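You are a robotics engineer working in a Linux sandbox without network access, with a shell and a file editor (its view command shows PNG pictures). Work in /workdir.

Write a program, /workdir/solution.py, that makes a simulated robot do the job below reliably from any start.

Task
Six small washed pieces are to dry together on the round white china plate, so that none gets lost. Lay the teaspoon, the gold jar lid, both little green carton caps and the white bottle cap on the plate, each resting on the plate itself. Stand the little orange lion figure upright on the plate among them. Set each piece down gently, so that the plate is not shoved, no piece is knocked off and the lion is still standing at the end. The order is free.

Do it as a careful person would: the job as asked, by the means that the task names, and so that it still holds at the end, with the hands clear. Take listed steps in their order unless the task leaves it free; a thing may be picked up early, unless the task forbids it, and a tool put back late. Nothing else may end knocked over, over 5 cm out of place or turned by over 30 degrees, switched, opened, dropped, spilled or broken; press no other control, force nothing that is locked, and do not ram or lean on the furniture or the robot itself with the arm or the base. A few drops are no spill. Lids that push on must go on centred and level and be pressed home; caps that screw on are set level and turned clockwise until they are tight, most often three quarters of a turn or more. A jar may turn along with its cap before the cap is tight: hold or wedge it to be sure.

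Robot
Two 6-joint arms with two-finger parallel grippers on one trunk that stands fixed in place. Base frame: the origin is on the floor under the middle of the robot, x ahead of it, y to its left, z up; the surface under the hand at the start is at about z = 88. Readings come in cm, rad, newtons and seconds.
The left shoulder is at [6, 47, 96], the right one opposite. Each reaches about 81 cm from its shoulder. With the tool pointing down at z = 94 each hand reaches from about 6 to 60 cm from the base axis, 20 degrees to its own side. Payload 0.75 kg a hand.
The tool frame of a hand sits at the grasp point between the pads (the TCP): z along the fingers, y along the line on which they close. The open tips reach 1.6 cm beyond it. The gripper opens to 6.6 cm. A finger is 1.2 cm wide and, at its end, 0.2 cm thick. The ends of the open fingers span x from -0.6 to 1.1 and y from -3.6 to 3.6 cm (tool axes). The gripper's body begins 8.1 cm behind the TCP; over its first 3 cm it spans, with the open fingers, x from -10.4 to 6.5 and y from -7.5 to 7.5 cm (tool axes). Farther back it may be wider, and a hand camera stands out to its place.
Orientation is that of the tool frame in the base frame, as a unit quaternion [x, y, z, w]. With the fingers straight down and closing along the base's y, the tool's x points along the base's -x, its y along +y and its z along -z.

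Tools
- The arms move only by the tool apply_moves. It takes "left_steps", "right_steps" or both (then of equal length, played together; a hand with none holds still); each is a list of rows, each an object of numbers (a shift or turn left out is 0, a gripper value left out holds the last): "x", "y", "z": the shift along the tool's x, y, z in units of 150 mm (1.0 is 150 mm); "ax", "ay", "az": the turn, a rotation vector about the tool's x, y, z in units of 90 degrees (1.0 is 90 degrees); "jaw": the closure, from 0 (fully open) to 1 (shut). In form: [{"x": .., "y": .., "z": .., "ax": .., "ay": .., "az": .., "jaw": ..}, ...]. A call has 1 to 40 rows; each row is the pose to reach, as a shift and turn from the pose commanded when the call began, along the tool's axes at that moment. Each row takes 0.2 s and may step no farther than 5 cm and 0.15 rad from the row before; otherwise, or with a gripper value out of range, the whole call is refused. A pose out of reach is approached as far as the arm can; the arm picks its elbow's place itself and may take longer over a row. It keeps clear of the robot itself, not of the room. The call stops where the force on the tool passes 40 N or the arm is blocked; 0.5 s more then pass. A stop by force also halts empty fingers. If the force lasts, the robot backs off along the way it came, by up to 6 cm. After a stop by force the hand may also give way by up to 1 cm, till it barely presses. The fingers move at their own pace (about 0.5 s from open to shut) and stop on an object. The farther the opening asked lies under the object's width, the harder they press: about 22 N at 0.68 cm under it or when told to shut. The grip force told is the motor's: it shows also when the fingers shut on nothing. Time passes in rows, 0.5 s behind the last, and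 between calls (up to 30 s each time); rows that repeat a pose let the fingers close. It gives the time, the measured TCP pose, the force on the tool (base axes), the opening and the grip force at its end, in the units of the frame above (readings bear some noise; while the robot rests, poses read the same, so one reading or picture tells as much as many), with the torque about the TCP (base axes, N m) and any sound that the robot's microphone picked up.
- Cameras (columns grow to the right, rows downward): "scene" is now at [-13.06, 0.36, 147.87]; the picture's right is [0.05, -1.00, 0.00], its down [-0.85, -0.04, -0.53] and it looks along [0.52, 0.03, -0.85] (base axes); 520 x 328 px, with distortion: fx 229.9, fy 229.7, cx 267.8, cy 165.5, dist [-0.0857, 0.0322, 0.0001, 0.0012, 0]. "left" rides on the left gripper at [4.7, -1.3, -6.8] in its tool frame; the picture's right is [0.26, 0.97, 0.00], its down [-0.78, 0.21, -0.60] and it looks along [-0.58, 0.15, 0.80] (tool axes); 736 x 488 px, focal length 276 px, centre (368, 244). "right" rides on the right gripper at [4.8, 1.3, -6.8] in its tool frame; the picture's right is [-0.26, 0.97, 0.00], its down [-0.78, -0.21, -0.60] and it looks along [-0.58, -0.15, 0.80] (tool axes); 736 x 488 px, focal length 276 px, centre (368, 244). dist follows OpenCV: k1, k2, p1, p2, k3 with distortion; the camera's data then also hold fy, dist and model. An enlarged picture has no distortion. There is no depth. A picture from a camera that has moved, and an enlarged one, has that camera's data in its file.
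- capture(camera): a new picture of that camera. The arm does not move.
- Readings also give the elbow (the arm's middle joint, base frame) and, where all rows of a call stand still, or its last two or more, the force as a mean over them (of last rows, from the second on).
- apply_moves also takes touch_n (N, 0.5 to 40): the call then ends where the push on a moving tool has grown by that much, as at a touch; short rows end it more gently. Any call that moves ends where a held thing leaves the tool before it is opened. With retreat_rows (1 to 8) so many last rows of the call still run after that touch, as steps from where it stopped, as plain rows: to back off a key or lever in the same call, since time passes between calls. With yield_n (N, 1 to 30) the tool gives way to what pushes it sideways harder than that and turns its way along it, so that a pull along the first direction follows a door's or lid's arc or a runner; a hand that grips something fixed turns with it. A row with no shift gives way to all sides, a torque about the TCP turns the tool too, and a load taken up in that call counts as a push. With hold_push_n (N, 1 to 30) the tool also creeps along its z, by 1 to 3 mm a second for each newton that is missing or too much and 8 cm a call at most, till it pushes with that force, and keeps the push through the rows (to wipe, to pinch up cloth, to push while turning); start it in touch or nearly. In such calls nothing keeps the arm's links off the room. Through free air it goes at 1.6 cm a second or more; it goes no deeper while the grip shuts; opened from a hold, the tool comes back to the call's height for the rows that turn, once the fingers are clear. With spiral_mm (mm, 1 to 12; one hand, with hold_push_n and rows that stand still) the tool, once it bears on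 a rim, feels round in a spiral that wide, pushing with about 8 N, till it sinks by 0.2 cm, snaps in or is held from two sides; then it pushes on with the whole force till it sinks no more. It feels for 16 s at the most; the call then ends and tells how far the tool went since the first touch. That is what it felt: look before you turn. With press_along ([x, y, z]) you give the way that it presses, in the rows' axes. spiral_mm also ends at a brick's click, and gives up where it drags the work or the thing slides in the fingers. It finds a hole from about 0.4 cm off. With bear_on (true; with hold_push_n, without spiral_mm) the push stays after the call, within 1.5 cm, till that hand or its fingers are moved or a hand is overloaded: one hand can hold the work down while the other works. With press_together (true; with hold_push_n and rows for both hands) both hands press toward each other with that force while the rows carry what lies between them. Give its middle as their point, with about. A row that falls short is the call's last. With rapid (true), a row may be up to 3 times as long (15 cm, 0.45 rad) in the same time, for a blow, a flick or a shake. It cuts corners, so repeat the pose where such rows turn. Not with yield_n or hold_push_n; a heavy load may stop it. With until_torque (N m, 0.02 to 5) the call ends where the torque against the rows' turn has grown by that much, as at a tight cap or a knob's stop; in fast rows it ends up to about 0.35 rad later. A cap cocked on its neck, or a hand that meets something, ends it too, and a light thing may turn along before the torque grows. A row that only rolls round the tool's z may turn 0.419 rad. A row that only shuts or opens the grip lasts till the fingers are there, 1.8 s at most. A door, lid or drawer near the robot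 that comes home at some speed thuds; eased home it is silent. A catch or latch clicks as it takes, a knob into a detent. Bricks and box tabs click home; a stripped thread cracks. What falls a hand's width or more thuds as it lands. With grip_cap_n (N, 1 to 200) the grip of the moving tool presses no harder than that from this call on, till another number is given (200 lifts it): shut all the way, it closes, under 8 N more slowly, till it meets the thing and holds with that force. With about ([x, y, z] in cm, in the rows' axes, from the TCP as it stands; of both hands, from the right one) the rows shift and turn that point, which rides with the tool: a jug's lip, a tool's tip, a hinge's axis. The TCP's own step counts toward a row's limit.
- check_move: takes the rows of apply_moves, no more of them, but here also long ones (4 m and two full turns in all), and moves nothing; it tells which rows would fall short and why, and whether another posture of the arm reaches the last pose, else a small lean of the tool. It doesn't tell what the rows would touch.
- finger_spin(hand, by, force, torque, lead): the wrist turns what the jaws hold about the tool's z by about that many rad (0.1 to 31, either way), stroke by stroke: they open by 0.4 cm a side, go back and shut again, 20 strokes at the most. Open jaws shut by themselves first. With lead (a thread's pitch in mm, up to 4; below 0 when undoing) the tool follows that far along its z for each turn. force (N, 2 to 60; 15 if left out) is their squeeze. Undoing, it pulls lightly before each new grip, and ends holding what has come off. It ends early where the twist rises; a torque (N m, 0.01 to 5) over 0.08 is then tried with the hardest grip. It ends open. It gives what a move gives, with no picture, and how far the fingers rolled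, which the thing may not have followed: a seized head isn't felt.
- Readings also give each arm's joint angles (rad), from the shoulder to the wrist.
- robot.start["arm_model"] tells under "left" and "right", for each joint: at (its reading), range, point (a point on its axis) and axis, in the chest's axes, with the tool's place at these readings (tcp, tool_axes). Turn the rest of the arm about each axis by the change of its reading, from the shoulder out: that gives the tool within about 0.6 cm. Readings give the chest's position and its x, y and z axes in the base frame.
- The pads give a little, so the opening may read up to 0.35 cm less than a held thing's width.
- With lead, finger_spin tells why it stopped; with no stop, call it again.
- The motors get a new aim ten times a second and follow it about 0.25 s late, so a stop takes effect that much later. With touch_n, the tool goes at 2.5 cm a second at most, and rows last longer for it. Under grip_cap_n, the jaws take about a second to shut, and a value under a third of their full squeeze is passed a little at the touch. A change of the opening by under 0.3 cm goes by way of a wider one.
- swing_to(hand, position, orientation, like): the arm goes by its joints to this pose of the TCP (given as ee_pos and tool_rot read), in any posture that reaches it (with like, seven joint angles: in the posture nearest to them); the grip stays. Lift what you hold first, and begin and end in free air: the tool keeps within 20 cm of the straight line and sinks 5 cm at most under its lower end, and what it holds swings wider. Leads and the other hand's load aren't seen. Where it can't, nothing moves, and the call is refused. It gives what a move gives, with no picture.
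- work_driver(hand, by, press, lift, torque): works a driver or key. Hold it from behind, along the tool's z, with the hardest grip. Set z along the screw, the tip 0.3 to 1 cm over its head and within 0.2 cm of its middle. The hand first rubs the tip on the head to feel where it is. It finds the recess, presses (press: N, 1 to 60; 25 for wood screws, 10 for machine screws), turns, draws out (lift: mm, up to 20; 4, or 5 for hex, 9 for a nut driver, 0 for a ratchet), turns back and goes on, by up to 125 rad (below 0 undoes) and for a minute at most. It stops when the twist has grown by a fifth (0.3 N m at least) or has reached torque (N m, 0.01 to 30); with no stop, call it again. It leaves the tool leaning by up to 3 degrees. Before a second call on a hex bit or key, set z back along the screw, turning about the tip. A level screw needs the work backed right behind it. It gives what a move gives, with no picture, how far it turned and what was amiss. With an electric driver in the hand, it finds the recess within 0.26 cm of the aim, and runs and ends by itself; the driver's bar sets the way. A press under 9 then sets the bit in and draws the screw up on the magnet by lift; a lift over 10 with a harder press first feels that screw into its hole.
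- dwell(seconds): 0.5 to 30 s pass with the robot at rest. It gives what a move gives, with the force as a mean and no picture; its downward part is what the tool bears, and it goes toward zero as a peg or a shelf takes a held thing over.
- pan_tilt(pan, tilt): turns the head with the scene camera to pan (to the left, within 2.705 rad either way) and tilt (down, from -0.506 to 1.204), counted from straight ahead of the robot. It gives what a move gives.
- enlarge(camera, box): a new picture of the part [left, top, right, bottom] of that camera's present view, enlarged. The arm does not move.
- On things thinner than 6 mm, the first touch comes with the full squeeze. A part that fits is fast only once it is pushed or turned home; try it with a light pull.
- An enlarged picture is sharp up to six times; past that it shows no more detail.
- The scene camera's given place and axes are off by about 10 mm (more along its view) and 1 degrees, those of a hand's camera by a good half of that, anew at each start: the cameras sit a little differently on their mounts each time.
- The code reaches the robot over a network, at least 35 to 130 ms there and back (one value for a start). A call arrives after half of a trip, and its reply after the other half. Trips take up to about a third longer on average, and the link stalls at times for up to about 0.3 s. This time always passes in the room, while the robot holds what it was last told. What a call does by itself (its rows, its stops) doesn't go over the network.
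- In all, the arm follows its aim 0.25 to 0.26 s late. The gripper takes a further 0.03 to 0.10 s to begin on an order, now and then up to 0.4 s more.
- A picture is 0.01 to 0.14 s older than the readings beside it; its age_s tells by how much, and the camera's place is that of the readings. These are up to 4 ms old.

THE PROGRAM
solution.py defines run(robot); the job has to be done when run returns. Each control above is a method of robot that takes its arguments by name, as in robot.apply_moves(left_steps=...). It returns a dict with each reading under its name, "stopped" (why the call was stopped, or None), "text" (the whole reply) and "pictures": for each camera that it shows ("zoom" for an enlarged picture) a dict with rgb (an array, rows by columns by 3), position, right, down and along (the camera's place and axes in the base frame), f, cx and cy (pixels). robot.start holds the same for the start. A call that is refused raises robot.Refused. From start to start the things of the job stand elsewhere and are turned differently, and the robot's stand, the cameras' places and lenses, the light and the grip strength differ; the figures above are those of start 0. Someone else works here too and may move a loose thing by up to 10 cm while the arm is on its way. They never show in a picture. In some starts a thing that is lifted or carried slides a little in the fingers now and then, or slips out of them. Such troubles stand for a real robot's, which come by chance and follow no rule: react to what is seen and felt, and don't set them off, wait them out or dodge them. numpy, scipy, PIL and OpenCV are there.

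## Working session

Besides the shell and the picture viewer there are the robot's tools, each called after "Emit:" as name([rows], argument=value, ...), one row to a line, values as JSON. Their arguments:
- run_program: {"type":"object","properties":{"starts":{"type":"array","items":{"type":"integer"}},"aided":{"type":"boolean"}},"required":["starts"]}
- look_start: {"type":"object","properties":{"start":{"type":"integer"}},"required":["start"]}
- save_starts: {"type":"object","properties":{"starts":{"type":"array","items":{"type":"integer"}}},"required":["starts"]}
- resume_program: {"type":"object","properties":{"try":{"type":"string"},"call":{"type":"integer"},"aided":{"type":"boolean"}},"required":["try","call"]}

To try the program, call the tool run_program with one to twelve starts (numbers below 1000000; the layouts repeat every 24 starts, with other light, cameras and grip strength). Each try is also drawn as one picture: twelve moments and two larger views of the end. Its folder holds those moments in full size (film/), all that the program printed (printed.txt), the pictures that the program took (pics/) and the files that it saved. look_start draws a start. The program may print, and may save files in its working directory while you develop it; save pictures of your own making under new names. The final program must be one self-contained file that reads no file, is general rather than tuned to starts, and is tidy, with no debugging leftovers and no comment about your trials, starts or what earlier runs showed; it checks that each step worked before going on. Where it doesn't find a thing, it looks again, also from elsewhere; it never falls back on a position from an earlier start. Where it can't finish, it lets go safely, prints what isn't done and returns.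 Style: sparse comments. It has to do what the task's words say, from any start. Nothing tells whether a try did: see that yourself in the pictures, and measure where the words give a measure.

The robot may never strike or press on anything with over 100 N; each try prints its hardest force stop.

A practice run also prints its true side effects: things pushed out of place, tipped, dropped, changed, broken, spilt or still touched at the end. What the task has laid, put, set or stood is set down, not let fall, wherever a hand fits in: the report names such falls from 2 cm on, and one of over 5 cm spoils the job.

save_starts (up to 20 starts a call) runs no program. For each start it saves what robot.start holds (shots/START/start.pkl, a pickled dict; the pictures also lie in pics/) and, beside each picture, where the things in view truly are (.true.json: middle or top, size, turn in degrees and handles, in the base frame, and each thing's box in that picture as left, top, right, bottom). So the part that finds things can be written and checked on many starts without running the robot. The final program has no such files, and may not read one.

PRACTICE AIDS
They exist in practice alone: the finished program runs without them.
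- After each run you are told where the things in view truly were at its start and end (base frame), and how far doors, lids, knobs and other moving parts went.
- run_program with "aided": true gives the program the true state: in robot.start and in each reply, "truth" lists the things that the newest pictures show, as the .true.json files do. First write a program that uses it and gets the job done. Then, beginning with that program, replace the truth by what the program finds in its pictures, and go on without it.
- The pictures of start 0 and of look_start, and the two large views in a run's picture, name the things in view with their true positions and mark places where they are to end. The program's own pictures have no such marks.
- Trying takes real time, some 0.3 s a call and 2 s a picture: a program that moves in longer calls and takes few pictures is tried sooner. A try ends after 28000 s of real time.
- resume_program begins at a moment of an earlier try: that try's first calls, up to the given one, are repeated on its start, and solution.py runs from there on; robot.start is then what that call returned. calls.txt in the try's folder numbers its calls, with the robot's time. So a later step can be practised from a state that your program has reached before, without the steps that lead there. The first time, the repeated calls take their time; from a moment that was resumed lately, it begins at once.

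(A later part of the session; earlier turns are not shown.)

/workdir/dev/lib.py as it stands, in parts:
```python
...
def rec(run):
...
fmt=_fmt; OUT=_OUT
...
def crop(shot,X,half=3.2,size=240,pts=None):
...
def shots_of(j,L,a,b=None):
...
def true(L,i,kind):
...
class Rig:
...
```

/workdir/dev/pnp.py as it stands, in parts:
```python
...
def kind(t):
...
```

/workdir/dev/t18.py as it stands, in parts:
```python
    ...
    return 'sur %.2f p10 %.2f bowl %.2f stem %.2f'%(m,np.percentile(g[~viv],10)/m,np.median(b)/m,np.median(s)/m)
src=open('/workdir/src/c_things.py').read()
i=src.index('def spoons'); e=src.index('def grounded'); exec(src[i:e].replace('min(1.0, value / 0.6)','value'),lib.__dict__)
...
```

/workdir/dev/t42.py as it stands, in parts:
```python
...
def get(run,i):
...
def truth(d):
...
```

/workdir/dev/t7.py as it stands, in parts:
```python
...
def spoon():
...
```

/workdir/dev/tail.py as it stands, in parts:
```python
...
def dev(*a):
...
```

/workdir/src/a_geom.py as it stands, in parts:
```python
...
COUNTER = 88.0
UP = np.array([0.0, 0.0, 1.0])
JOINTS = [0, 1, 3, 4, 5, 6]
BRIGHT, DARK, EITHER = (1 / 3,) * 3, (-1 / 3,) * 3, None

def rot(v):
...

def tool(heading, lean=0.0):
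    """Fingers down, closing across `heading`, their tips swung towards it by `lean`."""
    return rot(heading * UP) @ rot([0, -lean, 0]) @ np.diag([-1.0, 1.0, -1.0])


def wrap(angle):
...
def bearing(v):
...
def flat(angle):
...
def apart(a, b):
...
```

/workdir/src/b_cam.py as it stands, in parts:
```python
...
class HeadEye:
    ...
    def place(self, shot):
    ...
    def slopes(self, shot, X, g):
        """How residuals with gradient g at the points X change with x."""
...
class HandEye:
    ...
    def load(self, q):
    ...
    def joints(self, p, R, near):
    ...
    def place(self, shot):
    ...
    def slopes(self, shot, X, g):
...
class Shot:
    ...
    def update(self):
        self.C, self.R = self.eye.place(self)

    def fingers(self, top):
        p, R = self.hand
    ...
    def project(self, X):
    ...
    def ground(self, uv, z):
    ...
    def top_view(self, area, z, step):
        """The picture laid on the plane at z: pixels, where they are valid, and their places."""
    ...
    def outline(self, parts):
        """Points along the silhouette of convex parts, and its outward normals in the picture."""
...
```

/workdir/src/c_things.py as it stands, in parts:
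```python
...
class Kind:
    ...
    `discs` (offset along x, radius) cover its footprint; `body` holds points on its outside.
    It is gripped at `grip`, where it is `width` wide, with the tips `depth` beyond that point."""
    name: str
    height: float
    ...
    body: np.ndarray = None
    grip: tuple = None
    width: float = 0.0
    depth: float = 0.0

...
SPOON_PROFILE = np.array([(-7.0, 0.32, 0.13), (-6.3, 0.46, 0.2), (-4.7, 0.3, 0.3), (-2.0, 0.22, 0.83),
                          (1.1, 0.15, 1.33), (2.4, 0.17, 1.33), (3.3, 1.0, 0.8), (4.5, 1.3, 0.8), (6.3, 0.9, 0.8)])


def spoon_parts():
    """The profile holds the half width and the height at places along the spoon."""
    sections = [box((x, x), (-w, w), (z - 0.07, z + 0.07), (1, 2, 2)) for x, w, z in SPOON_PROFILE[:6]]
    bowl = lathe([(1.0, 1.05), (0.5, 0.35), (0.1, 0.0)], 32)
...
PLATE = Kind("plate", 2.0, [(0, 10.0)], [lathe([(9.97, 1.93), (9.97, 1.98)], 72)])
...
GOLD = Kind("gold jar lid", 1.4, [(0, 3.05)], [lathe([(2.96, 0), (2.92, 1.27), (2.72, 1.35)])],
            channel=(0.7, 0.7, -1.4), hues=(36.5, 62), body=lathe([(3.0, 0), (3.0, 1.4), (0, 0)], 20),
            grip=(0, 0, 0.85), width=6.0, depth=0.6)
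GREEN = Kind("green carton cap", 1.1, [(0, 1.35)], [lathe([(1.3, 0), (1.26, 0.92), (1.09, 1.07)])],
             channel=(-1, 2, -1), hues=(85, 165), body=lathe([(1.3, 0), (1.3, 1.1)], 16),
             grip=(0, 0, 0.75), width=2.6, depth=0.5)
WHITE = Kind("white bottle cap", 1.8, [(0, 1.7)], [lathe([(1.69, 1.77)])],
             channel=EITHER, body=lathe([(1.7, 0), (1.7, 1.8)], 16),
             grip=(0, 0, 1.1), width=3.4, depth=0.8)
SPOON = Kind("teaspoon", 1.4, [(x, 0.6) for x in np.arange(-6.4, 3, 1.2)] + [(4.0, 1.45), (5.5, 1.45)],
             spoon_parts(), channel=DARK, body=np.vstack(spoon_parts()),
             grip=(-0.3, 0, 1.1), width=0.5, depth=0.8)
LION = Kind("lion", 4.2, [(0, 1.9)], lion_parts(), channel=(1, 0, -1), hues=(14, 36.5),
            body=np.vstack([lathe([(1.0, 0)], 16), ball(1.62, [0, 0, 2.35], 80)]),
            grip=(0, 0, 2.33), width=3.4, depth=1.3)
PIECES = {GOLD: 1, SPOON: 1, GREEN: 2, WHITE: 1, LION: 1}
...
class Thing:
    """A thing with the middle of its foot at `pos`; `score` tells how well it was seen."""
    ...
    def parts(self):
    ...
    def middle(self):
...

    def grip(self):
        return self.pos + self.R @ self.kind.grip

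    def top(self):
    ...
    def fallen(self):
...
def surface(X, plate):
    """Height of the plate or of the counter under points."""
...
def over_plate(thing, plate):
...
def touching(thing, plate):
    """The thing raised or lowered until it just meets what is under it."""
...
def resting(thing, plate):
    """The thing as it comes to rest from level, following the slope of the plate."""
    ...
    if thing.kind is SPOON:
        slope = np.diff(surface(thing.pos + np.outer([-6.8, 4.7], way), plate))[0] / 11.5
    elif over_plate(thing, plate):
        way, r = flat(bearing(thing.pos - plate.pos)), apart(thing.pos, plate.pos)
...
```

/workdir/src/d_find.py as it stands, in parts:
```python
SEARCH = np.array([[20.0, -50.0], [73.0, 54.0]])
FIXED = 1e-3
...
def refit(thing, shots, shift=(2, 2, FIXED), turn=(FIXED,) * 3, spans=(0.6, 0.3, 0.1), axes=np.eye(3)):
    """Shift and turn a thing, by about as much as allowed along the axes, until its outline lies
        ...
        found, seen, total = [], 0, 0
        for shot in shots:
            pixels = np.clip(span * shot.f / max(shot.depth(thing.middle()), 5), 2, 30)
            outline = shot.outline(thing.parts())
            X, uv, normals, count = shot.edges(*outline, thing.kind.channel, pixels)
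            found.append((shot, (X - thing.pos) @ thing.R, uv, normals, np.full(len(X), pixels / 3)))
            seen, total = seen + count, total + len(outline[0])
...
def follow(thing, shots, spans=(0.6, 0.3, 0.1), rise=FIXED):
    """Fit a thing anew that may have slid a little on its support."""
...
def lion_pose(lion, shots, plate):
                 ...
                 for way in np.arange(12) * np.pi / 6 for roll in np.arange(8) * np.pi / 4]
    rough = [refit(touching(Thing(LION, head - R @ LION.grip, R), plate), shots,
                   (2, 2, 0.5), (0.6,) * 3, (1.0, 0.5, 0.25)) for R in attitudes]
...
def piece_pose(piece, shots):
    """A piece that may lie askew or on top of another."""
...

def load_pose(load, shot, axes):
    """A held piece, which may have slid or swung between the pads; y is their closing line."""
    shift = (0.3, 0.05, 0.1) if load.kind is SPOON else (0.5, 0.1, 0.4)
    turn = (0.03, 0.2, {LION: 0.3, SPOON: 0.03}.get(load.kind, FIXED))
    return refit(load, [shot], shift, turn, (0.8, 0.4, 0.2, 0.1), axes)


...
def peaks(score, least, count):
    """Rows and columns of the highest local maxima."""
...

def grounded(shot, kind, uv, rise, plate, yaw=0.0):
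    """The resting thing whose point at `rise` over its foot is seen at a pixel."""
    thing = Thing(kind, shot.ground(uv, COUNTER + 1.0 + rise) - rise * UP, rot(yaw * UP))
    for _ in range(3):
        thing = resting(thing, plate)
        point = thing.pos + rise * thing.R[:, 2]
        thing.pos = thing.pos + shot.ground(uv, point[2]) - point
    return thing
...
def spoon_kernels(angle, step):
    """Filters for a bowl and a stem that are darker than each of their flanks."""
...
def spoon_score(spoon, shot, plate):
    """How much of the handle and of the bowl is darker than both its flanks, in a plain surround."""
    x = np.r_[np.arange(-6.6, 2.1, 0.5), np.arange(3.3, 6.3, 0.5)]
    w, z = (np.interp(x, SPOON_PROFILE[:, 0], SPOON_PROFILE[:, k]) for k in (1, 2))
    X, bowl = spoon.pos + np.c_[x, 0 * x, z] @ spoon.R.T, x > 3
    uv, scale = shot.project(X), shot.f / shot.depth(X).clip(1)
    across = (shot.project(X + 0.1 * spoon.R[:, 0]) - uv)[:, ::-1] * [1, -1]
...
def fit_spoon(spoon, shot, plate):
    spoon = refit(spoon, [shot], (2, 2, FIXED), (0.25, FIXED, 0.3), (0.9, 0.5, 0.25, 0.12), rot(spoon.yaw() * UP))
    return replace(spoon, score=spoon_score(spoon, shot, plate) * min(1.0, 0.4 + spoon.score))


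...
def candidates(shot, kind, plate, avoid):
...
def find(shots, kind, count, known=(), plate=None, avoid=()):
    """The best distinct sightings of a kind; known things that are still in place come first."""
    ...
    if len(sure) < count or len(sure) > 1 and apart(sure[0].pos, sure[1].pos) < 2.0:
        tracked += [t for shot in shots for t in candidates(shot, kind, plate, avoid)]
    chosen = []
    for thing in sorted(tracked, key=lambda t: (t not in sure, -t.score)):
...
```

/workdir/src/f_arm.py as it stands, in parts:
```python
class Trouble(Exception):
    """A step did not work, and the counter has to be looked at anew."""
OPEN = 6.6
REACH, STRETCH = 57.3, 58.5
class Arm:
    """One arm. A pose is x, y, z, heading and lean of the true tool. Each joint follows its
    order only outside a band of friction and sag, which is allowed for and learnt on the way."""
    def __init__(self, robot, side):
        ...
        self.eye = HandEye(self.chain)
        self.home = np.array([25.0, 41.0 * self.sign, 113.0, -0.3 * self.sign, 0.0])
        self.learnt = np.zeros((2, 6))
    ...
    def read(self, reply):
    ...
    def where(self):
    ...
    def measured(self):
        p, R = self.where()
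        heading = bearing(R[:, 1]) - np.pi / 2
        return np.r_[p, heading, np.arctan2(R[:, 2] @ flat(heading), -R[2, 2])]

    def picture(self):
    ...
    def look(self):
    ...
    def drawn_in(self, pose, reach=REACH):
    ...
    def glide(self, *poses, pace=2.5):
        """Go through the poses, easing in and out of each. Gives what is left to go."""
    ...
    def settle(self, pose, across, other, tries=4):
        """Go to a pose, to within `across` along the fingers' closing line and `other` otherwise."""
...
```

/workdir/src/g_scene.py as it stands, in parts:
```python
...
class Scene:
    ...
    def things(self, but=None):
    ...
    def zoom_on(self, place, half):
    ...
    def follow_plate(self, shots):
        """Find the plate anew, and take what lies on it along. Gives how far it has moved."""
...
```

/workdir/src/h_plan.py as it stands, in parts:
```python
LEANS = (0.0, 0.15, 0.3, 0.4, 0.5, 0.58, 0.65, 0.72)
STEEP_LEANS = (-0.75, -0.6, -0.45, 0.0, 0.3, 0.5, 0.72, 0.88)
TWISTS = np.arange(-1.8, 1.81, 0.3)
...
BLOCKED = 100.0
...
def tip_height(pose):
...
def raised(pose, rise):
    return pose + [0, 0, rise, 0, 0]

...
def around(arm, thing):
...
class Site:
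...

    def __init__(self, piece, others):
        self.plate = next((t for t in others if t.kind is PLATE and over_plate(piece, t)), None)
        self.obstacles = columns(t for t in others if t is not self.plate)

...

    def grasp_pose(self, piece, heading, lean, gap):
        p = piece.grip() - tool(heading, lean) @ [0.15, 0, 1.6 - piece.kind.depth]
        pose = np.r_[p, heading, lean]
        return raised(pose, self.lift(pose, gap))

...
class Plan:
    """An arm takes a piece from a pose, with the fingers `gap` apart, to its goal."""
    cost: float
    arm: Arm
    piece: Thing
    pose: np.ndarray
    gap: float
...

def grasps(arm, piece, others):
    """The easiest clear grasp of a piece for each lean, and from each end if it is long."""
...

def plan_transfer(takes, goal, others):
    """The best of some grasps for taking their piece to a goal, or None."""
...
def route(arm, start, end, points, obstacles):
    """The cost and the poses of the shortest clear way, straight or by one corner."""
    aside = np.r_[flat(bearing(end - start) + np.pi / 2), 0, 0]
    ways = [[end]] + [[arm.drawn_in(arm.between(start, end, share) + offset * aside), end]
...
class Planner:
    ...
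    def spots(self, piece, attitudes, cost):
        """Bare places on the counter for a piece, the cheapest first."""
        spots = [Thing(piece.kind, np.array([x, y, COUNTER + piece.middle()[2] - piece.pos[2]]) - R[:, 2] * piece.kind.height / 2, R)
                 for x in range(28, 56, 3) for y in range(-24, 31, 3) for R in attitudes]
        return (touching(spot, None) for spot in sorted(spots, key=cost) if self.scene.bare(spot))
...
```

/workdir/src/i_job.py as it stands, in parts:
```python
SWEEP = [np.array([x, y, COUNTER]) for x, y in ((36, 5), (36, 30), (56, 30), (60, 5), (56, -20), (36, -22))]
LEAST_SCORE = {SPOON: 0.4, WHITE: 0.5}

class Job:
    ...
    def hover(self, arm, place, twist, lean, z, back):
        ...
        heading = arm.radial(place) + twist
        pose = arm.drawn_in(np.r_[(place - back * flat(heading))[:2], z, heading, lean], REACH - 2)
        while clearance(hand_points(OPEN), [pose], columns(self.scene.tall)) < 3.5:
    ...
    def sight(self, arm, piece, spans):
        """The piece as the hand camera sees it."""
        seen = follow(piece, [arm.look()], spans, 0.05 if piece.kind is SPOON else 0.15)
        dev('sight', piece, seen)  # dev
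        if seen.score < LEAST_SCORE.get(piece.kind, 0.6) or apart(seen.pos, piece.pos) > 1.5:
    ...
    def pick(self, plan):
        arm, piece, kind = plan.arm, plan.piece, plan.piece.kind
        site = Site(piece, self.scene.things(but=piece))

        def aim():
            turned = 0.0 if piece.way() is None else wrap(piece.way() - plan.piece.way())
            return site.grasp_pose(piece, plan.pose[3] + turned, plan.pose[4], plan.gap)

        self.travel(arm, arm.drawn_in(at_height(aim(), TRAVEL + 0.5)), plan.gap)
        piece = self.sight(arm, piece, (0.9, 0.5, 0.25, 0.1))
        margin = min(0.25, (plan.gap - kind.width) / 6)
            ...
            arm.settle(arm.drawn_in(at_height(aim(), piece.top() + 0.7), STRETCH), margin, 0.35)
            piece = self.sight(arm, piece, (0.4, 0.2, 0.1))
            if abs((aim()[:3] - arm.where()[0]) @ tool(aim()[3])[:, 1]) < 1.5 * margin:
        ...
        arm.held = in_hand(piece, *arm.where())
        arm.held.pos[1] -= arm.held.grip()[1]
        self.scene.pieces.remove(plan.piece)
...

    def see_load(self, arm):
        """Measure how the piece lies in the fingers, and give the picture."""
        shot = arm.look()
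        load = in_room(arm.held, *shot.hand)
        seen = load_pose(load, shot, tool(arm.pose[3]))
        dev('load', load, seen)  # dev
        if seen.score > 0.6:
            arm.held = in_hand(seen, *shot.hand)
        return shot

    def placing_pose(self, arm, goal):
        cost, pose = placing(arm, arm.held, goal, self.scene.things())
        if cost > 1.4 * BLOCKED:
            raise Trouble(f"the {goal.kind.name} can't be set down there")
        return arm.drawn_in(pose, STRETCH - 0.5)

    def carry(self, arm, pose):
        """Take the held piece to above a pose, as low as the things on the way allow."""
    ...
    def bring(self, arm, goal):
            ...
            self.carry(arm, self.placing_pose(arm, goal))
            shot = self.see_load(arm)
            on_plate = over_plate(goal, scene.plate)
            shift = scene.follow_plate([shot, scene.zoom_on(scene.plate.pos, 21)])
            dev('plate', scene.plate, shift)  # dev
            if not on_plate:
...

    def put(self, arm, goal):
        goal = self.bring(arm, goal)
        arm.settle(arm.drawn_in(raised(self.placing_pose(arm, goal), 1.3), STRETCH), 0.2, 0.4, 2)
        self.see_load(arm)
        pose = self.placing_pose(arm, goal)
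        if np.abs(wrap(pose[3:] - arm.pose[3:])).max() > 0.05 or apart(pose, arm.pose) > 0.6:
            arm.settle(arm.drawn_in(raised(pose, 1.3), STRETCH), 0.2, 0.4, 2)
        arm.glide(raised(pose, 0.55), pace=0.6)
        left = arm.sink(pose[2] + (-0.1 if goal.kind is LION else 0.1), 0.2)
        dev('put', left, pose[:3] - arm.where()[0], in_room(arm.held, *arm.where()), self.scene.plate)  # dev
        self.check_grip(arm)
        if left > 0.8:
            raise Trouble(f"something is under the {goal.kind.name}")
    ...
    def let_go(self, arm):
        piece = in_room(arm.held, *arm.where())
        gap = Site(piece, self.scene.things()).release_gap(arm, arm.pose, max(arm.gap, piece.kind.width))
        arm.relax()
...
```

```bash
cd /workdir/dev; export OMP_NUM_THREADS=1 OPENBLAS_NUM_THREADS=1; cat > t44.py <<'E'
from t42 import *
rng=np.random.default_rng(0)
res={}
for d in D:
    run,i,c,yaw,tilt,gap,pl,t=d
    s=get(run,i); T=truth(d)
    if not 1.2<gap<2.9 or abs(c[2]-88.7)>0.05 or apart(s.hand[0],c)>4: continue
    high=s.hand[0][2]>94
    P=[replace(T,pos=T.pos+np.r_[rng.normal(0,0.25 if high else 0.12,2),0],R=rot(rng.normal(0,0.02)*UP)@T.R) for k in range(4)]
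    N=[replace(T,pos=T.pos+flat(rng.uniform(0,7))*rng.uniform(3,8),R=rot(rng.normal(0,0.3)*UP)@T.R) for k in range(10)]
    for name,ax,sp in (('free .1',2,(0.25,0.1)),('free .2',2,(0.25,0.2)),('ax.1 .2',0.1,(0.25,0.2)),('ax .2',0.02,(0.25,0.2)),('ax .3',0.02,(0.3,0.3)),('free .3',2,(0.3,0.3))):
        spans=((0.9,0.5) if high else (0.4,))+sp
        fit=lambda p: refit(p,[s],(ax,2,FIXED),(FIXED,FIXED,0.3),spans,rot(p.yaw()*UP))
        r=res.setdefault((name,high),([],[]))
        for p in P:
            f=fit(p); r[0].append(np.r_[((f.grip()-T.grip())@T.R)[:2],np.degrees(wrap(f.yaw()-yaw)),f.score,spoon_score(f,s,None)])
        for p in N:
            f=fit(p)
            if apart(f.pos,p.pos)<1.5: r[1].append([f.score,spoon_score(f,s,None)])
for k,(a,b) in sorted(res.items(),key=lambda kv:kv[0][::-1]):
    a=np.array(a);b=np.array(b)
    print(k,'rms',np.sqrt((a[:,:3]**2).mean(0)),'max',abs(a[:,:3]).max(0),'score',np.percentile(a[:,3],[0,5,50]),'moved',np.percentile(b[:,0],[90,97,100]),'| ss',np.percentile(a[:,4],[0,5,50]),np.percentile(b[:,1],[90,97,100]))
E
python t44.py
```

```text
('ax .2', np.False_) rms [0.1  0.05 0.91] max [0.25 0.16 4.09] score [0.41 0.49 0.77] moved [0.27 0.44 0.5 ] | ss [0.   0.   0.12] [0.   0.13 0.56]
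('ax .3', np.False_) rms [0.09 0.05 0.91] max [0.25 0.15 4.31] score [0.46 0.64 0.79] moved [0.31 0.49 0.55] | ss [0.   0.   0.11] [0.   0.18 0.56]
('ax.1 .2', np.False_) rms [0.12 0.05 0.89] max [0.36 0.15 4.05] score [0.41 0.47 0.8 ] moved [0.27 0.46 0.53] | ss [0.   0.   0.12] [0.   0.13 0.48]
('free .1', np.False_) rms [0.17 0.05 0.92] max [0.58 0.17 3.91] score [0.19 0.34 0.65] moved [0.18 0.29 0.5 ] | ss [0.   0.   0.12] [0.   0.11 0.33]
('free .2', np.False_) rms [0.15 0.05 0.88] max [0.38 0.16 3.97] score [0.37 0.47 0.79] moved [0.26 0.44 0.52] | ss [0.   0.   0.12] [0.   0.12 0.48]
('free .3', np.False_) rms [0.15 0.05 0.93] max [0.38 0.15 4.23] score [0.42 0.62 0.8 ] moved [0.34 0.54 0.59] | ss [0.   0.   0.12] [0.   0.18 0.48]
('ax .2', np.True_) rms [0.24 0.07 0.88] max [0.62 0.4  3.5 ] score [0.38 0.46 0.71] moved [0.26 0.4  0.51] | ss [0. 0. 0.] [0.   0.3  0.43]
('ax .3', np.True_) rms [0.23 0.07 0.91] max [0.62 0.39 3.52] score [0.49 0.59 0.77] moved [0.32 0.44 0.62] | ss [0. 0. 0.] [0.   0.28 0.44]
('ax.1 .2', np.True_) rms [0.15 0.07 0.91] max [0.72 0.36 3.67] score [0.4  0.56 0.8 ] moved [0.26 0.42 0.53] | ss [0. 0. 0.] [0.   0.26 0.55]
('free .1', np.True_) rms [0.16 0.07 0.91] max [0.78 0.34 3.9 ] score [0.25 0.47 0.61] moved [0.18 0.27 0.54] | ss [0. 0. 0.] [0.   0.32 0.59]
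('free .2', np.True_) rms [0.16 0.07 0.88] max [0.79 0.35 3.66] score [0.32 0.57 0.79] moved [0.27 0.42 0.59] | ss [0. 0. 0.] [0.02 0.29 0.6 ]
('free .3', np.True_) rms [0.16 0.07 0.87] max [0.79 0.37 3.74] score [0.49 0.66 0.81] moved [0.32 0.5  0.66] | ss [0. 0. 0.] [0.   0.4  0.63]
```

```bash
cd /workdir/dev; export OMP_NUM_THREADS=1 OPENBLAS_NUM_THREADS=1; cat > t45.py <<'E'
from lib import *
import re
ims=[]
for run in ['012_start9','012_start10','012_start11','012_start2','012_start3','012_start8']:
    j=Rig(run); L=j.L; S=dict(shots_of(j,L,130))
    for l in open(f'/workdir/runs/{run}/dev.txt'):
        w=l.split()
        if w[1]=='load' and w[2]=='<lion':
            i=int(w[0]); m=re.findall(r'<(\w+) ([-\d.]+),([-\d.]+),([-\d.]+) yaw([-\d]+) tilt(\d+) s([\d.]+)>',l); a=np.array(m[0][1:],float)
            if L[i][0]!='enlarge': continue
            p=Thing(LION,a[:3],rot(np.radians(a[3])*UP)); s,z=S[i],S[i+1]; t=true(L,i,'lion')
            ax=tool(bearing(s.hand[1][:,1])-np.pi/2)
            line=f'{run} {i} true {t["tilt"]:2d} '
            for shots,turn,shift in (([s],(0.03,0.2,0.3),(0.5,0.1,0.4)),([s],(0.3,0.3,0.3),(0.5,0.2,0.4)),([s,z],(0.3,0.3,0.3),(0.5,0.2,0.4))):
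                f=refit(p,shots,shift,turn,(0.8,0.4,0.2,0.1,0.1),ax); line+=' | %2.0f %s s%.2f'%(np.degrees(f.tilt()),np.round(np.degrees(f.R[:,2]@ax)[:2]),f.score)
            print(line)
            ims.append(np.vstack([crop(x,f.middle(),4.5,260,x.outline(f.parts())[0]) for x in (s,z)]))
cv2.imwrite('/workdir/m1.png',cv2.cvtColor(np.hstack(ims),cv2.COLOR_RGB2BGR))
E
python t45.py
```

```text
012_start9 173 true  9  |  9 [ 8. -4.] s0.92 |  9 [ 7. -5.] s0.91 |  9 [ 7. -5.] s0.81
012_start10 222 true 10  |  9 [1. 9.] s0.85 | 11 [-1. 11.] s1.00 | 11 [-1. 11.] s0.77
012_start11 203 true  1  |  0 [ 0. -0.] s1.00 |  0 [ 0. -0.] s1.00 |  0 [-0. -0.] s0.81
012_start2 169 true  0  |  1 [1. 0.] s0.69 |  1 [1. 1.] s0.69 |  1 [1. 0.] s0.62
012_start3 176 true  0  |  3 [-3. -0.] s1.00 |  3 [-3. -0.] s1.00 |  3 [-3. -0.] s0.86
012_start8 256 true  1  |  1 [-0.  1.] s0.90 |  2 [-1.  2.] s0.89 |  2 [-0.  2.] s0.79
```

View /workdir/m1.png

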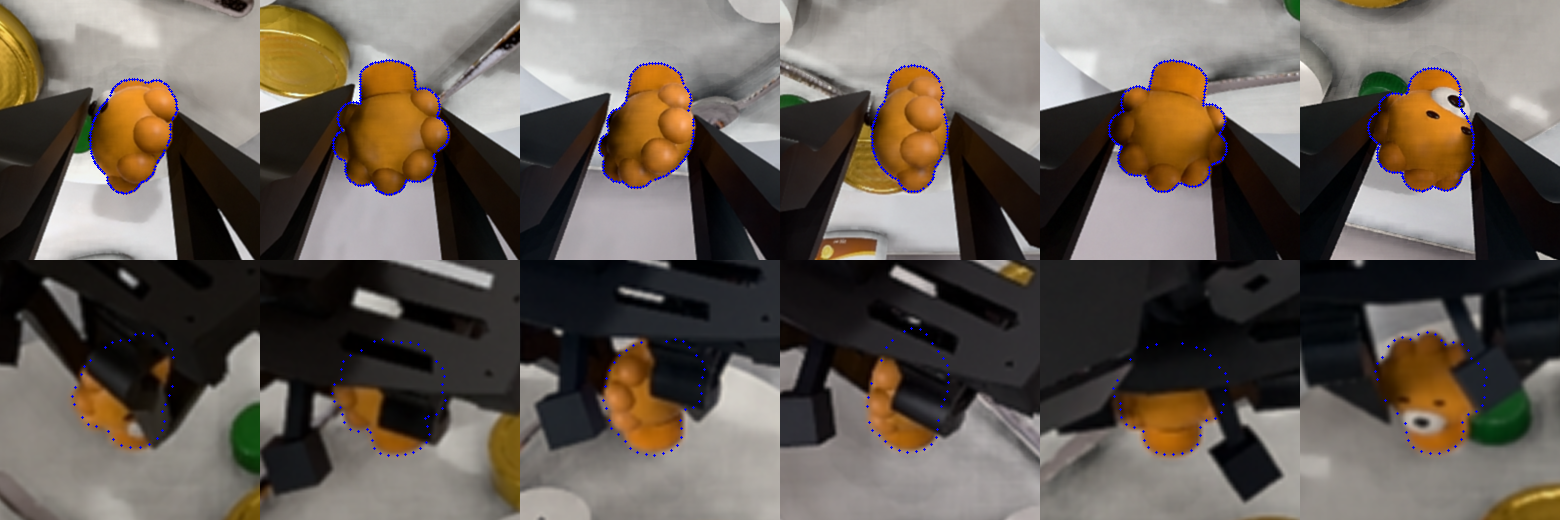

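```bash
cd /workdir/src; cp -r ../src ../src_v2; cat > /tmp/e1.py <<'E'
import re
def sub(f,a,b,n=1):
    s=open(f).read(); assert s.count(a)>=1,(f,a); assert n==0 or s.count(a)==n,(f,a,s.count(a)); open(f,'w').write(s.replace(a,b))
E
cat > /tmp/e2.py <<'E'
exec(open('/tmp/e1.py').read())
sub('a_geom.py','''def tool(heading, lean=0.0):
    """Fingers down, closing across `heading`, their tips swung towards it by `lean`."""
    return rot(heading * UP) @ rot([0, -lean, 0]) @ np.diag([-1.0, 1.0, -1.0])
''','''def tool(heading, lean=0.0, roll=0.0):
    """Fingers down, closing across `heading`, their tips swung towards it by `lean` and left by `roll`."""
    return rot(heading * UP) @ rot([0, -lean, 0]) @ rot([roll, 0, 0]) @ DOWN
''')
sub('a_geom.py','''UP = np.array([0.0, 0.0, 1.0])
''','''UP = np.array([0.0, 0.0, 1.0])
DOWN = np.diag([-1.0, 1.0, -1.0])
''')
sub('b_cam.py','''        self.C, self.R = self.eye.place(self)
''','''        self.C, self.R = self.eye.place(self)
        self.sightings = {}
''')
f='c_things.py'
sub(f,'''    It is gripped at `grip`, where it is `width` wide, with the tips `depth` beyond that point."""''',
'''    It is gripped at one of `grips`, where it is `width` wide, with the tips `depth` beyond that point."""''')
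sub(f,'    grip: tuple = None\n','    grips: list = None\n')
for g in ('(0, 0, 0.85)','(0, 0, 0.75)','(0, 0, 1.1)','(0, 0, 2.33)'): sub(f,'grip='+g,'grips=['+g+']')
sub(f,'''             spoon_parts(), channel=DARK, body=np.vstack(spoon_parts()),
             grip=(-0.3, 0, 1.1), width=0.5, depth=0.8)''','''             spoon_parts(), channel=DARK,
             body=np.vstack([spoon_line(np.arange(-7, 2.5, 0.3))[0] - 0.1 * UP, spoon_parts()[-1][::2]]),
             grips=spoon_line(np.array([-0.3, -1.7, 1.2, -3.0]))[0], width=0.5, depth=0.8)''')
sub(f,'''def spoon_parts():
    """The profile holds the half width and the height at places along the spoon."""
''','''def spoon_line(x):
    """Points on the spoon's middle line, and its half width there."""
    width, z = (np.interp(x, SPOON_PROFILE[:, 0], SPOON_PROFILE[:, k]) for k in (1, 2))
    return np.c_[x, 0 * x, z], width


def spoon_parts():
''')
sub(f,'''    def grip(self):
        return self.pos + self.R @ self.kind.grip
''','''    def grip(self, k=0):
        return self.pos + self.R @ self.kind.grips[k]
''')
sub(f,'''        slope = np.diff(surface(thing.pos + np.outer([-6.8, 4.7], way), plate))[0] / 11.5
''','''        slopes, (x, _, z) = np.linspace(-0.5, 0.5, 201), SPOON.body.T
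        under = surface(thing.pos + SPOON.body @ rot(thing.yaw() * UP).T, plate) - z
        slope = slopes[(under - np.outer(slopes, x - SPOON_BALANCE)).max(1).argmin()]
''')
sub(f,'''(6.3, 0.9, 0.8)])
''','''(6.3, 0.9, 0.8)])
SPOON_BALANCE = 1.5
''')
f='d_find.py'
sub(f,'head - R @ LION.grip,','head - R @ LION.grips[0],')
sub(f,'''    w, z = (np.interp(x, SPOON_PROFILE[:, 0], SPOON_PROFILE[:, k]) for k in (1, 2))
    X, bowl = spoon.pos + np.c_[x, 0 * x, z] @ spoon.R.T, x > 3
''','''    own, w = spoon_line(x)
    X, bowl = spoon.pos + own @ spoon.R.T, x > 3
''')
sub(f,'''    shift = (0.3, 0.05, 0.1) if load.kind is SPOON else (0.5, 0.1, 0.4)
    turn = (0.03, 0.2, {LION: 0.3, SPOON: 0.03}.get(load.kind, FIXED))
    return refit(load, [shot], shift, turn, (0.8, 0.4, 0.2, 0.1), axes)
''','''    turn = (0.3,) * 3 if load.kind is LION else (0.03, 0.2, FIXED)
    return refit(load, [shot], (0.5, 0.15, 0.4), turn, (0.8, 0.4, 0.2, 0.1, 0.1), axes)
''')
sub(f,'''    spoon = refit(spoon, [shot], (2, 2, FIXED), (0.25, FIXED, 0.3), (0.9, 0.5, 0.25, 0.12), rot(spoon.yaw() * UP))
    return replace(spoon, score=spoon_score(spoon, shot, plate) * min(1.0, 0.4 + spoon.score))
''','''    """The spoon near a guess: at rest on the counter or the plate if that suits, or else askew."""
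    def fit(guess, lean, spans):
        seen = refit(guess, [shot], (2, 2, FIXED), (lean, lean, 0.3), spans, rot(guess.yaw() * UP))
        return replace(seen, score=spoon_score(seen, shot, plate) * min(1.0, 0.4 + seen.score))

    level = spoon
    for spans in ((0.9, 0.5), (0.4, 0.25, 0.12)):
        level = fit(grounded(shot, SPOON, shot.project(level.grip()), 1.1, plate, level.yaw(), -0.3), FIXED, spans)
    if level.score > 0.75:
        return level
    askew = fit(spoon, 0.25, (0.9, 0.5, 0.25, 0.12))
    return askew if askew.score > level.score + 0.1 else level
''')
sub(f,'''def grounded(shot, kind, uv, rise, plate, yaw=0.0):
    """The resting thing whose point at `rise` over its foot is seen at a pixel."""
    thing = Thing(kind, shot.ground(uv, COUNTER + 1.0 + rise) - rise * UP, rot(yaw * UP))
    for _ in range(3):
        thing = resting(thing, plate)
        point = thing.pos + rise * thing.R[:, 2]
''','''def grounded(shot, kind, uv, rise, plate, yaw=0.0):
    """The resting thing whose point at `rise` over its foot is seen at a pixel."""
    thing = Thing(kind, shot.ground(uv, COUNTER + 1.0 + rise) - rise * UP, rot(yaw * UP))
    for _ in range(3):
        thing = resting(thing, plate)
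        point = thing.pos + rise * thing.R[:, 2]
''')
sub(f,"shot.project(level.grip()), 1.1, plate, level.yaw(), -0.3), FIXED, spans)","shot.project(level.pos + 1.1 * level.R[:, 2]), 1.1, plate, level.yaw()), FIXED, spans)")
sub(f,'''        level = fit(grounded(shot, SPOON, shot.project(level.pos + 1.1 * level.R[:, 2]), 1.1, plate, level.yaw()), FIXED, spans)
''','''        uv = shot.project(level.pos + 1.1 * level.R[:, 2])
        level = fit(grounded(shot, SPOON, uv, 1.1, plate, level.yaw()), FIXED, spans)
''')
sub(f,'''        tracked += [t for shot in shots for t in candidates(shot, kind, plate, avoid)]
''','''        for shot in shots:
            if kind not in shot.sightings:
                shot.sightings[kind] = candidates(shot, kind, plate, avoid)
            tracked += shot.sightings[kind]
''')
f='f_arm.py'
sub(f,"A pose is x, y, z, heading and lean of the true tool.","A pose is x, y, z, heading, lean and roll of the true tool.")
sub(f,"-0.3 * self.sign, 0.0])","-0.3 * self.sign, 0.0, 0.0])")
sub(f,'''        heading = bearing(R[:, 1]) - np.pi / 2
        return np.r_[p, heading, np.arctan2(R[:, 2] @ flat(heading), -R[2, 2])]
''','''        return np.r_[p, Rotation.from_matrix(R @ DOWN).as_euler("ZYX") * [1, -1, 1]]
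''')
f='h_plan.py'
sub(f,"pose + [0, 0, rise, 0, 0]","pose + [0, 0, rise, 0, 0, 0]")
sub(f,"np.r_[flat(bearing(end - start) + np.pi / 2), 0, 0]","np.r_[flat(bearing(end - start) + np.pi / 2), 0, 0, 0]")
sub(f,'''    def __init__(self, piece, others):
        self.plate = next((t for t in others if t.kind is PLATE and over_plate(piece, t)), None)
''','''    def __init__(self, place, others):
        self.plate = next((t for t in others if t.kind is PLATE and apart(place, t.pos) < 9.8), None)
''')
sub(f,'''    def grasp_pose(self, piece, heading, lean, gap):
        p = piece.grip() - tool(heading, lean) @ [0.15, 0, 1.6 - piece.kind.depth]
        pose = np.r_[p, heading, lean]
''','''    def grasp_pose(self, piece, grip, heading, lean, gap):
        p = piece.grip(grip) - tool(heading, lean) @ [0.15, 0, 1.6 - piece.kind.depth]
        pose = np.r_[p, heading, lean, 0]
''')
sub(f,'''    """An arm takes a piece from a pose, with the fingers `gap` apart, to its goal."""
    cost: float
    arm: Arm
    piece: Thing
''','''    """An arm takes a piece by one of its grips from a pose, with the fingers `gap` apart, to its goal."""
    cost: float
    arm: Arm
    piece: Thing
    grip: int
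''')
s=open(f).read()
a=s.index('def grasps('); b=s.index('def plan_transfer(')
s=s[:a]+'''def grasps(arm, piece, others, grip=0):
    """The easiest clear grasp of a piece for each lean, and from each end if it is long.
    Its further grips are tried where the first is out of reach."""
    site, way, plans = Site(piece.grip(grip), others), piece.way(), []
    sides = [around(arm, piece)] if way is None else [[way], [way + np.pi]]
    deep = piece.grip(grip)[2] - (0.45 if piece.kind is SPOON else 0.2)
    for lean, headings in itertools.product(STEEP_LEANS if piece.fallen() else LEANS, sides):
        for slack in (2.0, 1.0):
            gap = min(OPEN, piece.kind.width + slack)
            poses = [site.grasp_pose(piece, grip, heading, lean, gap) for heading in headings]
            options = [(site.effort(arm, pose, gap), pose) for pose in poses if tip_height(pose) < deep]
            cost, pose = easiest(arm, [option for option in options if option[0] < BLOCKED])
            if pose is not None:
                plans.append(Plan(cost + 2 - slack, arm, piece, grip, pose, gap))
                break
    if len(plans) < 4 and grip + 1 < len(piece.kind.grips):
        plans += [replace(plan, cost=plan.cost + 0.5) for plan in grasps(arm, piece, others, grip + 1)]
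    return plans


def levelling(held, goal):
    """The lean and the roll that give a held piece its goal's attitude, and how far they fall short."""
    up = DOWN @ held.R @ goal.R[2]
    lean = np.clip(np.arctan2(up[0], up[2]), STEEP_LEANS[0], STEEP_LEANS[-1])
    roll = np.clip(up[1] / np.cos(lean), -0.4, 0.4) if goal.kind is LION and abs(up[1]) > 0.05 else 0.0
    return lean, roll, np.arccos(min(1.0, tool(0, lean, roll)[2] @ DOWN @ up))


def placing(arm, held, goal, others, near=None):
    """The cost and the pose of the easiest way to have a held piece just touch down at its goal.
    A heading close to `near` is preferred."""
    site, (lean, roll, askew) = Site(goal.middle(), others), levelling(held, goal)
    if goal.kind is LION and askew > 0.25:
        return np.inf, None
    headings, costs = around(arm, goal), np.zeros(len(TWISTS))
    if goal.way() is not None:
        headings = goal.way() - in_room(held, 0, tool(0, lean, roll)).way() + np.array([0, -0.1, 0.1])
        costs = np.array([0, 0.2, 0.2])
    if near is not None:
        costs = costs + np.abs(wrap(headings - near))
    gap, options = min(OPEN, goal.kind.width + 1.0), []
    for heading, cost in zip(headings, costs):
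        R = tool(heading, lean, roll)
        piece = in_room(held, 0, R)
        piece = touching(replace(piece, pos=piece.pos + goal.middle() - piece.middle()), site.plate)
        pose = np.r_[piece.pos - R @ held.pos, heading, lean, roll]
        lift = site.lift(pose, gap)
        pose = raised(pose, lift)
        options.append((cost + 3 * lift + 8 * askew + site.effort(arm, pose, gap), pose))
    return easiest(arm, options)


'''+s[b:]
open(f,'w').write(s)
sub(f,'''        spots = [Thing(piece.kind, np.array([x, y, COUNTER + piece.middle()[2] - piece.pos[2]]) - R[:, 2] * piece.kind.height / 2, R)
''','''        spots = [Thing(piece.kind, [x, y, COUNTER] - R[:, 2] * piece.kind.height / 2, R)
''')
f='i_job.py'
sub(f,"z, heading, lean], REACH - 2)","z, heading, lean, 0], REACH - 2)")
sub(f,"LEAST_SCORE = {SPOON: 0.4, WHITE: 0.5}","LEAST_SCORE = {SPOON: 0.45, WHITE: 0.45}")
sub(f,'''        seen = follow(piece, [arm.look()], spans, 0.05 if piece.kind is SPOON else 0.15)
''','''        seen = close_pose(piece, arm.look(), spans)
''')
sub('d_find.py','''def load_pose(''','''def close_pose(piece, shot, spans):
    """A piece under the hand. Little of the spoon shows there, and that tells nothing along its length."""
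    if piece.kind is SPOON:
        return refit(piece, [shot], (0.1, 2, FIXED), (FIXED, FIXED, 0.3), spans + (0.3, 0.3), rot(piece.yaw() * UP))
    return follow(piece, [shot], spans + (0.22, 0.1), 0.15)


def load_pose(''')
sub(f,"self.sight(arm, piece, (0.9, 0.5, 0.25, 0.1))","self.sight(arm, piece, (0.9, 0.5))")
sub(f,"self.sight(arm, piece, (0.4, 0.2, 0.1))","self.sight(arm, piece, (0.4,))")
sub(f,"site = Site(piece, self.scene.things(but=piece))","site = Site(piece.grip(plan.grip), self.scene.things(but=piece))")
sub(f,"site.grasp_pose(piece, plan.pose[3]","site.grasp_pose(piece, plan.grip, plan.pose[3]")
sub(f,"arm.held.grip()[1]","arm.held.grip(plan.grip)[1]")
sub(f,"Site(piece, self.scene.things()).release_gap","Site(piece.middle(), self.scene.things()).release_gap")
s=open(f).read()
a=s.index('    def see_load('); b=s.index('    def carry(')
s=s[:a]+'''    def see_load(self, arm):
        """Measure how the piece lies in the fingers; only a coloured one shows well enough for that."""
        if arm.held.kind.hues:
            shot = arm.look()
            seen = load_pose(in_room(arm.held, *shot.hand), shot, tool(arm.pose[3]))
            dev('load', in_room(arm.held, *shot.hand), seen)  # dev
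            if seen.score > 0.6:
                arm.held = in_hand(seen, *shot.hand)

    def placing_pose(self, arm, goal, near=None):
        cost, pose = placing(arm, arm.held, goal, self.scene.things(), near)
        if cost > 1.4 * BLOCKED:
            raise Trouble(f"the {goal.kind.name} can't be set down there")
        return arm.drawn_in(pose, STRETCH - 0.5)

'''+s[b:]
a=s.index('    def put(self'); b=s.index('        arm.glide(raised(pose, 0.55)')
s=s[:a]+'''    def put(self, arm, goal):
        goal = self.bring(arm, goal)
        for k in range(4):
            self.see_load(arm)
            pose = self.placing_pose(arm, goal, arm.pose[3])
            turn = np.abs(wrap(pose[3:] - arm.pose[3:])).max()
            if k and turn < 0.06 and apart(pose, arm.pose) < 0.6:
                break
            if turn > 0.35:
                self.carry(arm, pose)
            arm.settle(arm.drawn_in(raised(pose, 1.3), STRETCH), 0.2, 0.4, 2)
'''+s[b:]
open(f,'w').write(s)
sub(f,'''            shot = self.see_load(arm)
            on_plate = over_plate(goal, scene.plate)
            shift = scene.follow_plate([shot, scene.zoom_on(scene.plate.pos, 21)])
''','''            on_plate = over_plate(goal, scene.plate)
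            shift = scene.follow_plate([arm.look(), scene.zoom_on(scene.plate.pos, 21)])
''')
E
python /tmp/e2.py; cd ../dev; export OMP_NUM_THREADS=1 OPENBLAS_NUM_THREADS=1; cat > t46.py <<'E'
from lib import *
run='012_start8'; j=Rig(run); S=dict(shots_of(j,j.L,100,126))
tiles=[S[i] for i in (106,107,108)]
pl=find(tiles,PLATE,1)[0]; print(fmt(pl))
for i in (106,107,108,111,113,115,121):
    t0=time.time(); print(i,fmt(sorted(candidates(S[i],SPOON,pl,[]),key=lambda t:-t.score)[:2]),'%.1f'%(time.time()-t0))
sp=find(tiles,SPOON,1,[],pl)[0]
for pair in ((111,113),(111,115),(113,121),(111,113,107,108)):
    f=piece_pose(sp,[S[i] for i in pair]); print(pair,fmt(f),f.middle(),np.degrees(np.arcsin(f.R[2,:2])))
print('truth middle 38.27 3.88 89.9 yaw 157 tilt 15')
a=Arm(type('R',(),dict(start=rec(run)[0])),'left'); a.eye=j.arms[0].eye
for pose in ([30,10,95,0.3,0.4,0.2],[30,10,95,-1.3,-0.4,-0.3]):
    a.q=a.eye.joints(np.array(pose[:3]),tool(*pose[3:]),a.q); print(a.measured())
held=Thing(LION,np.zeros(3),DOWN@rot([0.2,0.5,0])); print(levelling(held,Thing(LION,np.zeros(3))))
others=[pl]+find(tiles,GOLD,1,[],pl)
for arm in j.arms: print([(p.grip,round(p.cost,1),p.pose[4]) for p in grasps(arm,f,others)])
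E
python t46.py
```

```text
<plate 47.66,5.59,88.00 yaw0 tilt0 s1.00>
106 [<teasp 36.96,1.88,88.92 yaw132 tilt10 s0.00> <teasp 37.06,8.56,88.92 yaw-126 tilt10 s0.00>] 2.6
107 [<teasp 25.95,17.04,88.00 yaw164 tilt0 s0.20> <teasp 36.87,8.54,88.91 yaw-130 tilt10 s0.00>] 2.7
108 [<teasp 37.13,8.74,88.90 yaw-130 tilt10 s0.00> <teasp 42.55,-3.49,88.54 yaw140 tilt4 s0.00>] 2.7
111 [<teasp 38.61,3.69,88.93 yaw150 tilt10 s0.60> <teasp 37.97,9.44,88.90 yaw-136 tilt10 s0.08>] 2.8
113 [<teasp 37.82,4.03,88.94 yaw159 tilt23 s0.45> <teasp 38.81,10.20,89.20 yaw-126 tilt4 s0.05>] 2.8
115 [<teasp 39.67,3.33,88.81 yaw146 tilt1 s0.36> <teasp 39.02,10.12,89.25 yaw-126 tilt6 s0.00>] 2.8
121 [<teasp 43.02,2.24,89.36 yaw150 tilt3 s0.28> <teasp 54.26,13.57,88.56 yaw138 tilt5 s0.00>] 2.7Traceback (most recent call last):
  File "/workdir/dev/t46.py", line 7, in <module>
    sp=find(tiles,SPOON,1,[],pl)[0]
       ~~~~~~~~~~~~~~~~~~~~~~~~~^^^
IndexError: list index out of range
```

```bash
cd /workdir/dev; export OMP_NUM_THREADS=1 OPENBLAS_NUM_THREADS=1; cat > t47.py <<'E'
from lib import *
import inspect as I
run='012_start8'; j=Rig(run); S=dict(shots_of(j,j.L,100,126))
tiles=[S[i] for i in (106,107,108)]
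pl=find(tiles,PLATE,1)[0]
ims=[]
for i in (107,108,113):
    shot=S[i]; step=0.2
    rgb, valid, places = shot.top_view(SEARCH, COUNTER + 0.9, step)
    grey = rgb.mean(2)
    ground = cv2.morphologyEx(grey, cv2.MORPH_CLOSE, cv2.getStructuringElement(cv2.MORPH_ELLIPSE, (21, 21)))
    vivid = cv2.dilate((np.ptp(rgb, axis=2) > 0.22).astype(np.uint8), np.ones((3, 3), np.uint8))
    dark = np.clip((1 - grey / (ground + 1e-3) - 0.08) / 0.3, 0, 1) * (vivid == 0)
    dark = (np.where(ground < 0.4, 1, dark) * valid).astype(np.float32)
    score, angles = np.zeros_like(dark), np.zeros_like(dark)
    for angle in np.radians(np.arange(0, 360, 6)):
        match = np.min([cv2.filter2D(dark, -1, kernel) for kernel in spoon_kernels(angle, step)], 0)
        angles[match > score] = angle
        score = np.maximum(score, match)
    print(i,[(places[c][:2].round(1).tolist(),round(float(score[c]),2),int(np.degrees(angles[c]))) for c in peaks(score,0.1,8)])
    sl=np.s_[200:350,30:190]
    T=Thing(SPOON,np.zeros(3),rot(np.radians(157)*UP)@rot([0,0.25,0])); T.pos=np.array([38.27,3.88,89.9])-0.7*T.R[:,2]
    print('  truth score',spoon_score(T,shot,pl),fmt(fit_spoon(T,shot,pl)),fmt(resting(T,pl)))
    ims.append(np.vstack([cv2.resize(np.clip(x,0,255).astype(np.uint8),(400,400)) for x in (rgb[sl]*200,np.dstack([dark[sl]]*3)*255)]+[crop(shot,T.middle(),9,400,shot.outline(T.parts())[0])]))
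cv2.imwrite('/workdir/m1.png',cv2.cvtColor(np.hstack(ims),cv2.COLOR_RGB2BGR))
E
python t47.py
```

```text
107 [([37.6, 8.8], 0.44, 228), ([42.2, 13.8], 0.36, 221), ([22.2, 36.8], 0.25, 96), ([23.0, 9.6], 0.25, 275), ([34.0, 13.0], 0.25, 329), ([25.6, 17.0], 0.23, 161), ([20.2, 8.0], 0.18, 275), ([22.6, 3.2], 0.17, 78)]
  truth score 0.0 <teasp 38.39,4.00,88.92 yaw159 tilt10 s0.00> <teasp 38.43,3.81,88.93 yaw157 tilt10 s0.00>
108 [([37.6, 8.8], 0.44, 228), ([22.4, -12.0], 0.43, 264), ([43.2, -3.2], 0.39, 144), ([39.2, 1.4], 0.38, 114), ([42.2, 13.8], 0.37, 221), ([37.6, 2.0], 0.36, 132), ([20.6, -11.4], 0.33, 96), ([38.2, 5.6], 0.33, 90)]
  truth score 0.7787209192911784 <teasp 38.38,4.10,88.93 yaw161 tilt10 s0.76> <teasp 38.43,3.81,88.93 yaw157 tilt10 s0.00>
113 [([21.8, -5.8], 0.35, 90), ([22.0, -11.0], 0.35, 90), ([69.8, 20.4], 0.32, 30), ([39.0, 9.8], 0.32, 240), ([37.6, 4.2], 0.32, 156), ([68.0, -12.8], 0.31, 156), ([38.2, 2.2], 0.3, 114), ([72.8, -36.2], 0.28, 90)]
  truth score 0.5642124584742955 <teasp 38.36,3.65,88.86 yaw155 tilt10 s0.36> <teasp 38.43,3.81,88.93 yaw157 tilt10 s0.00>
```

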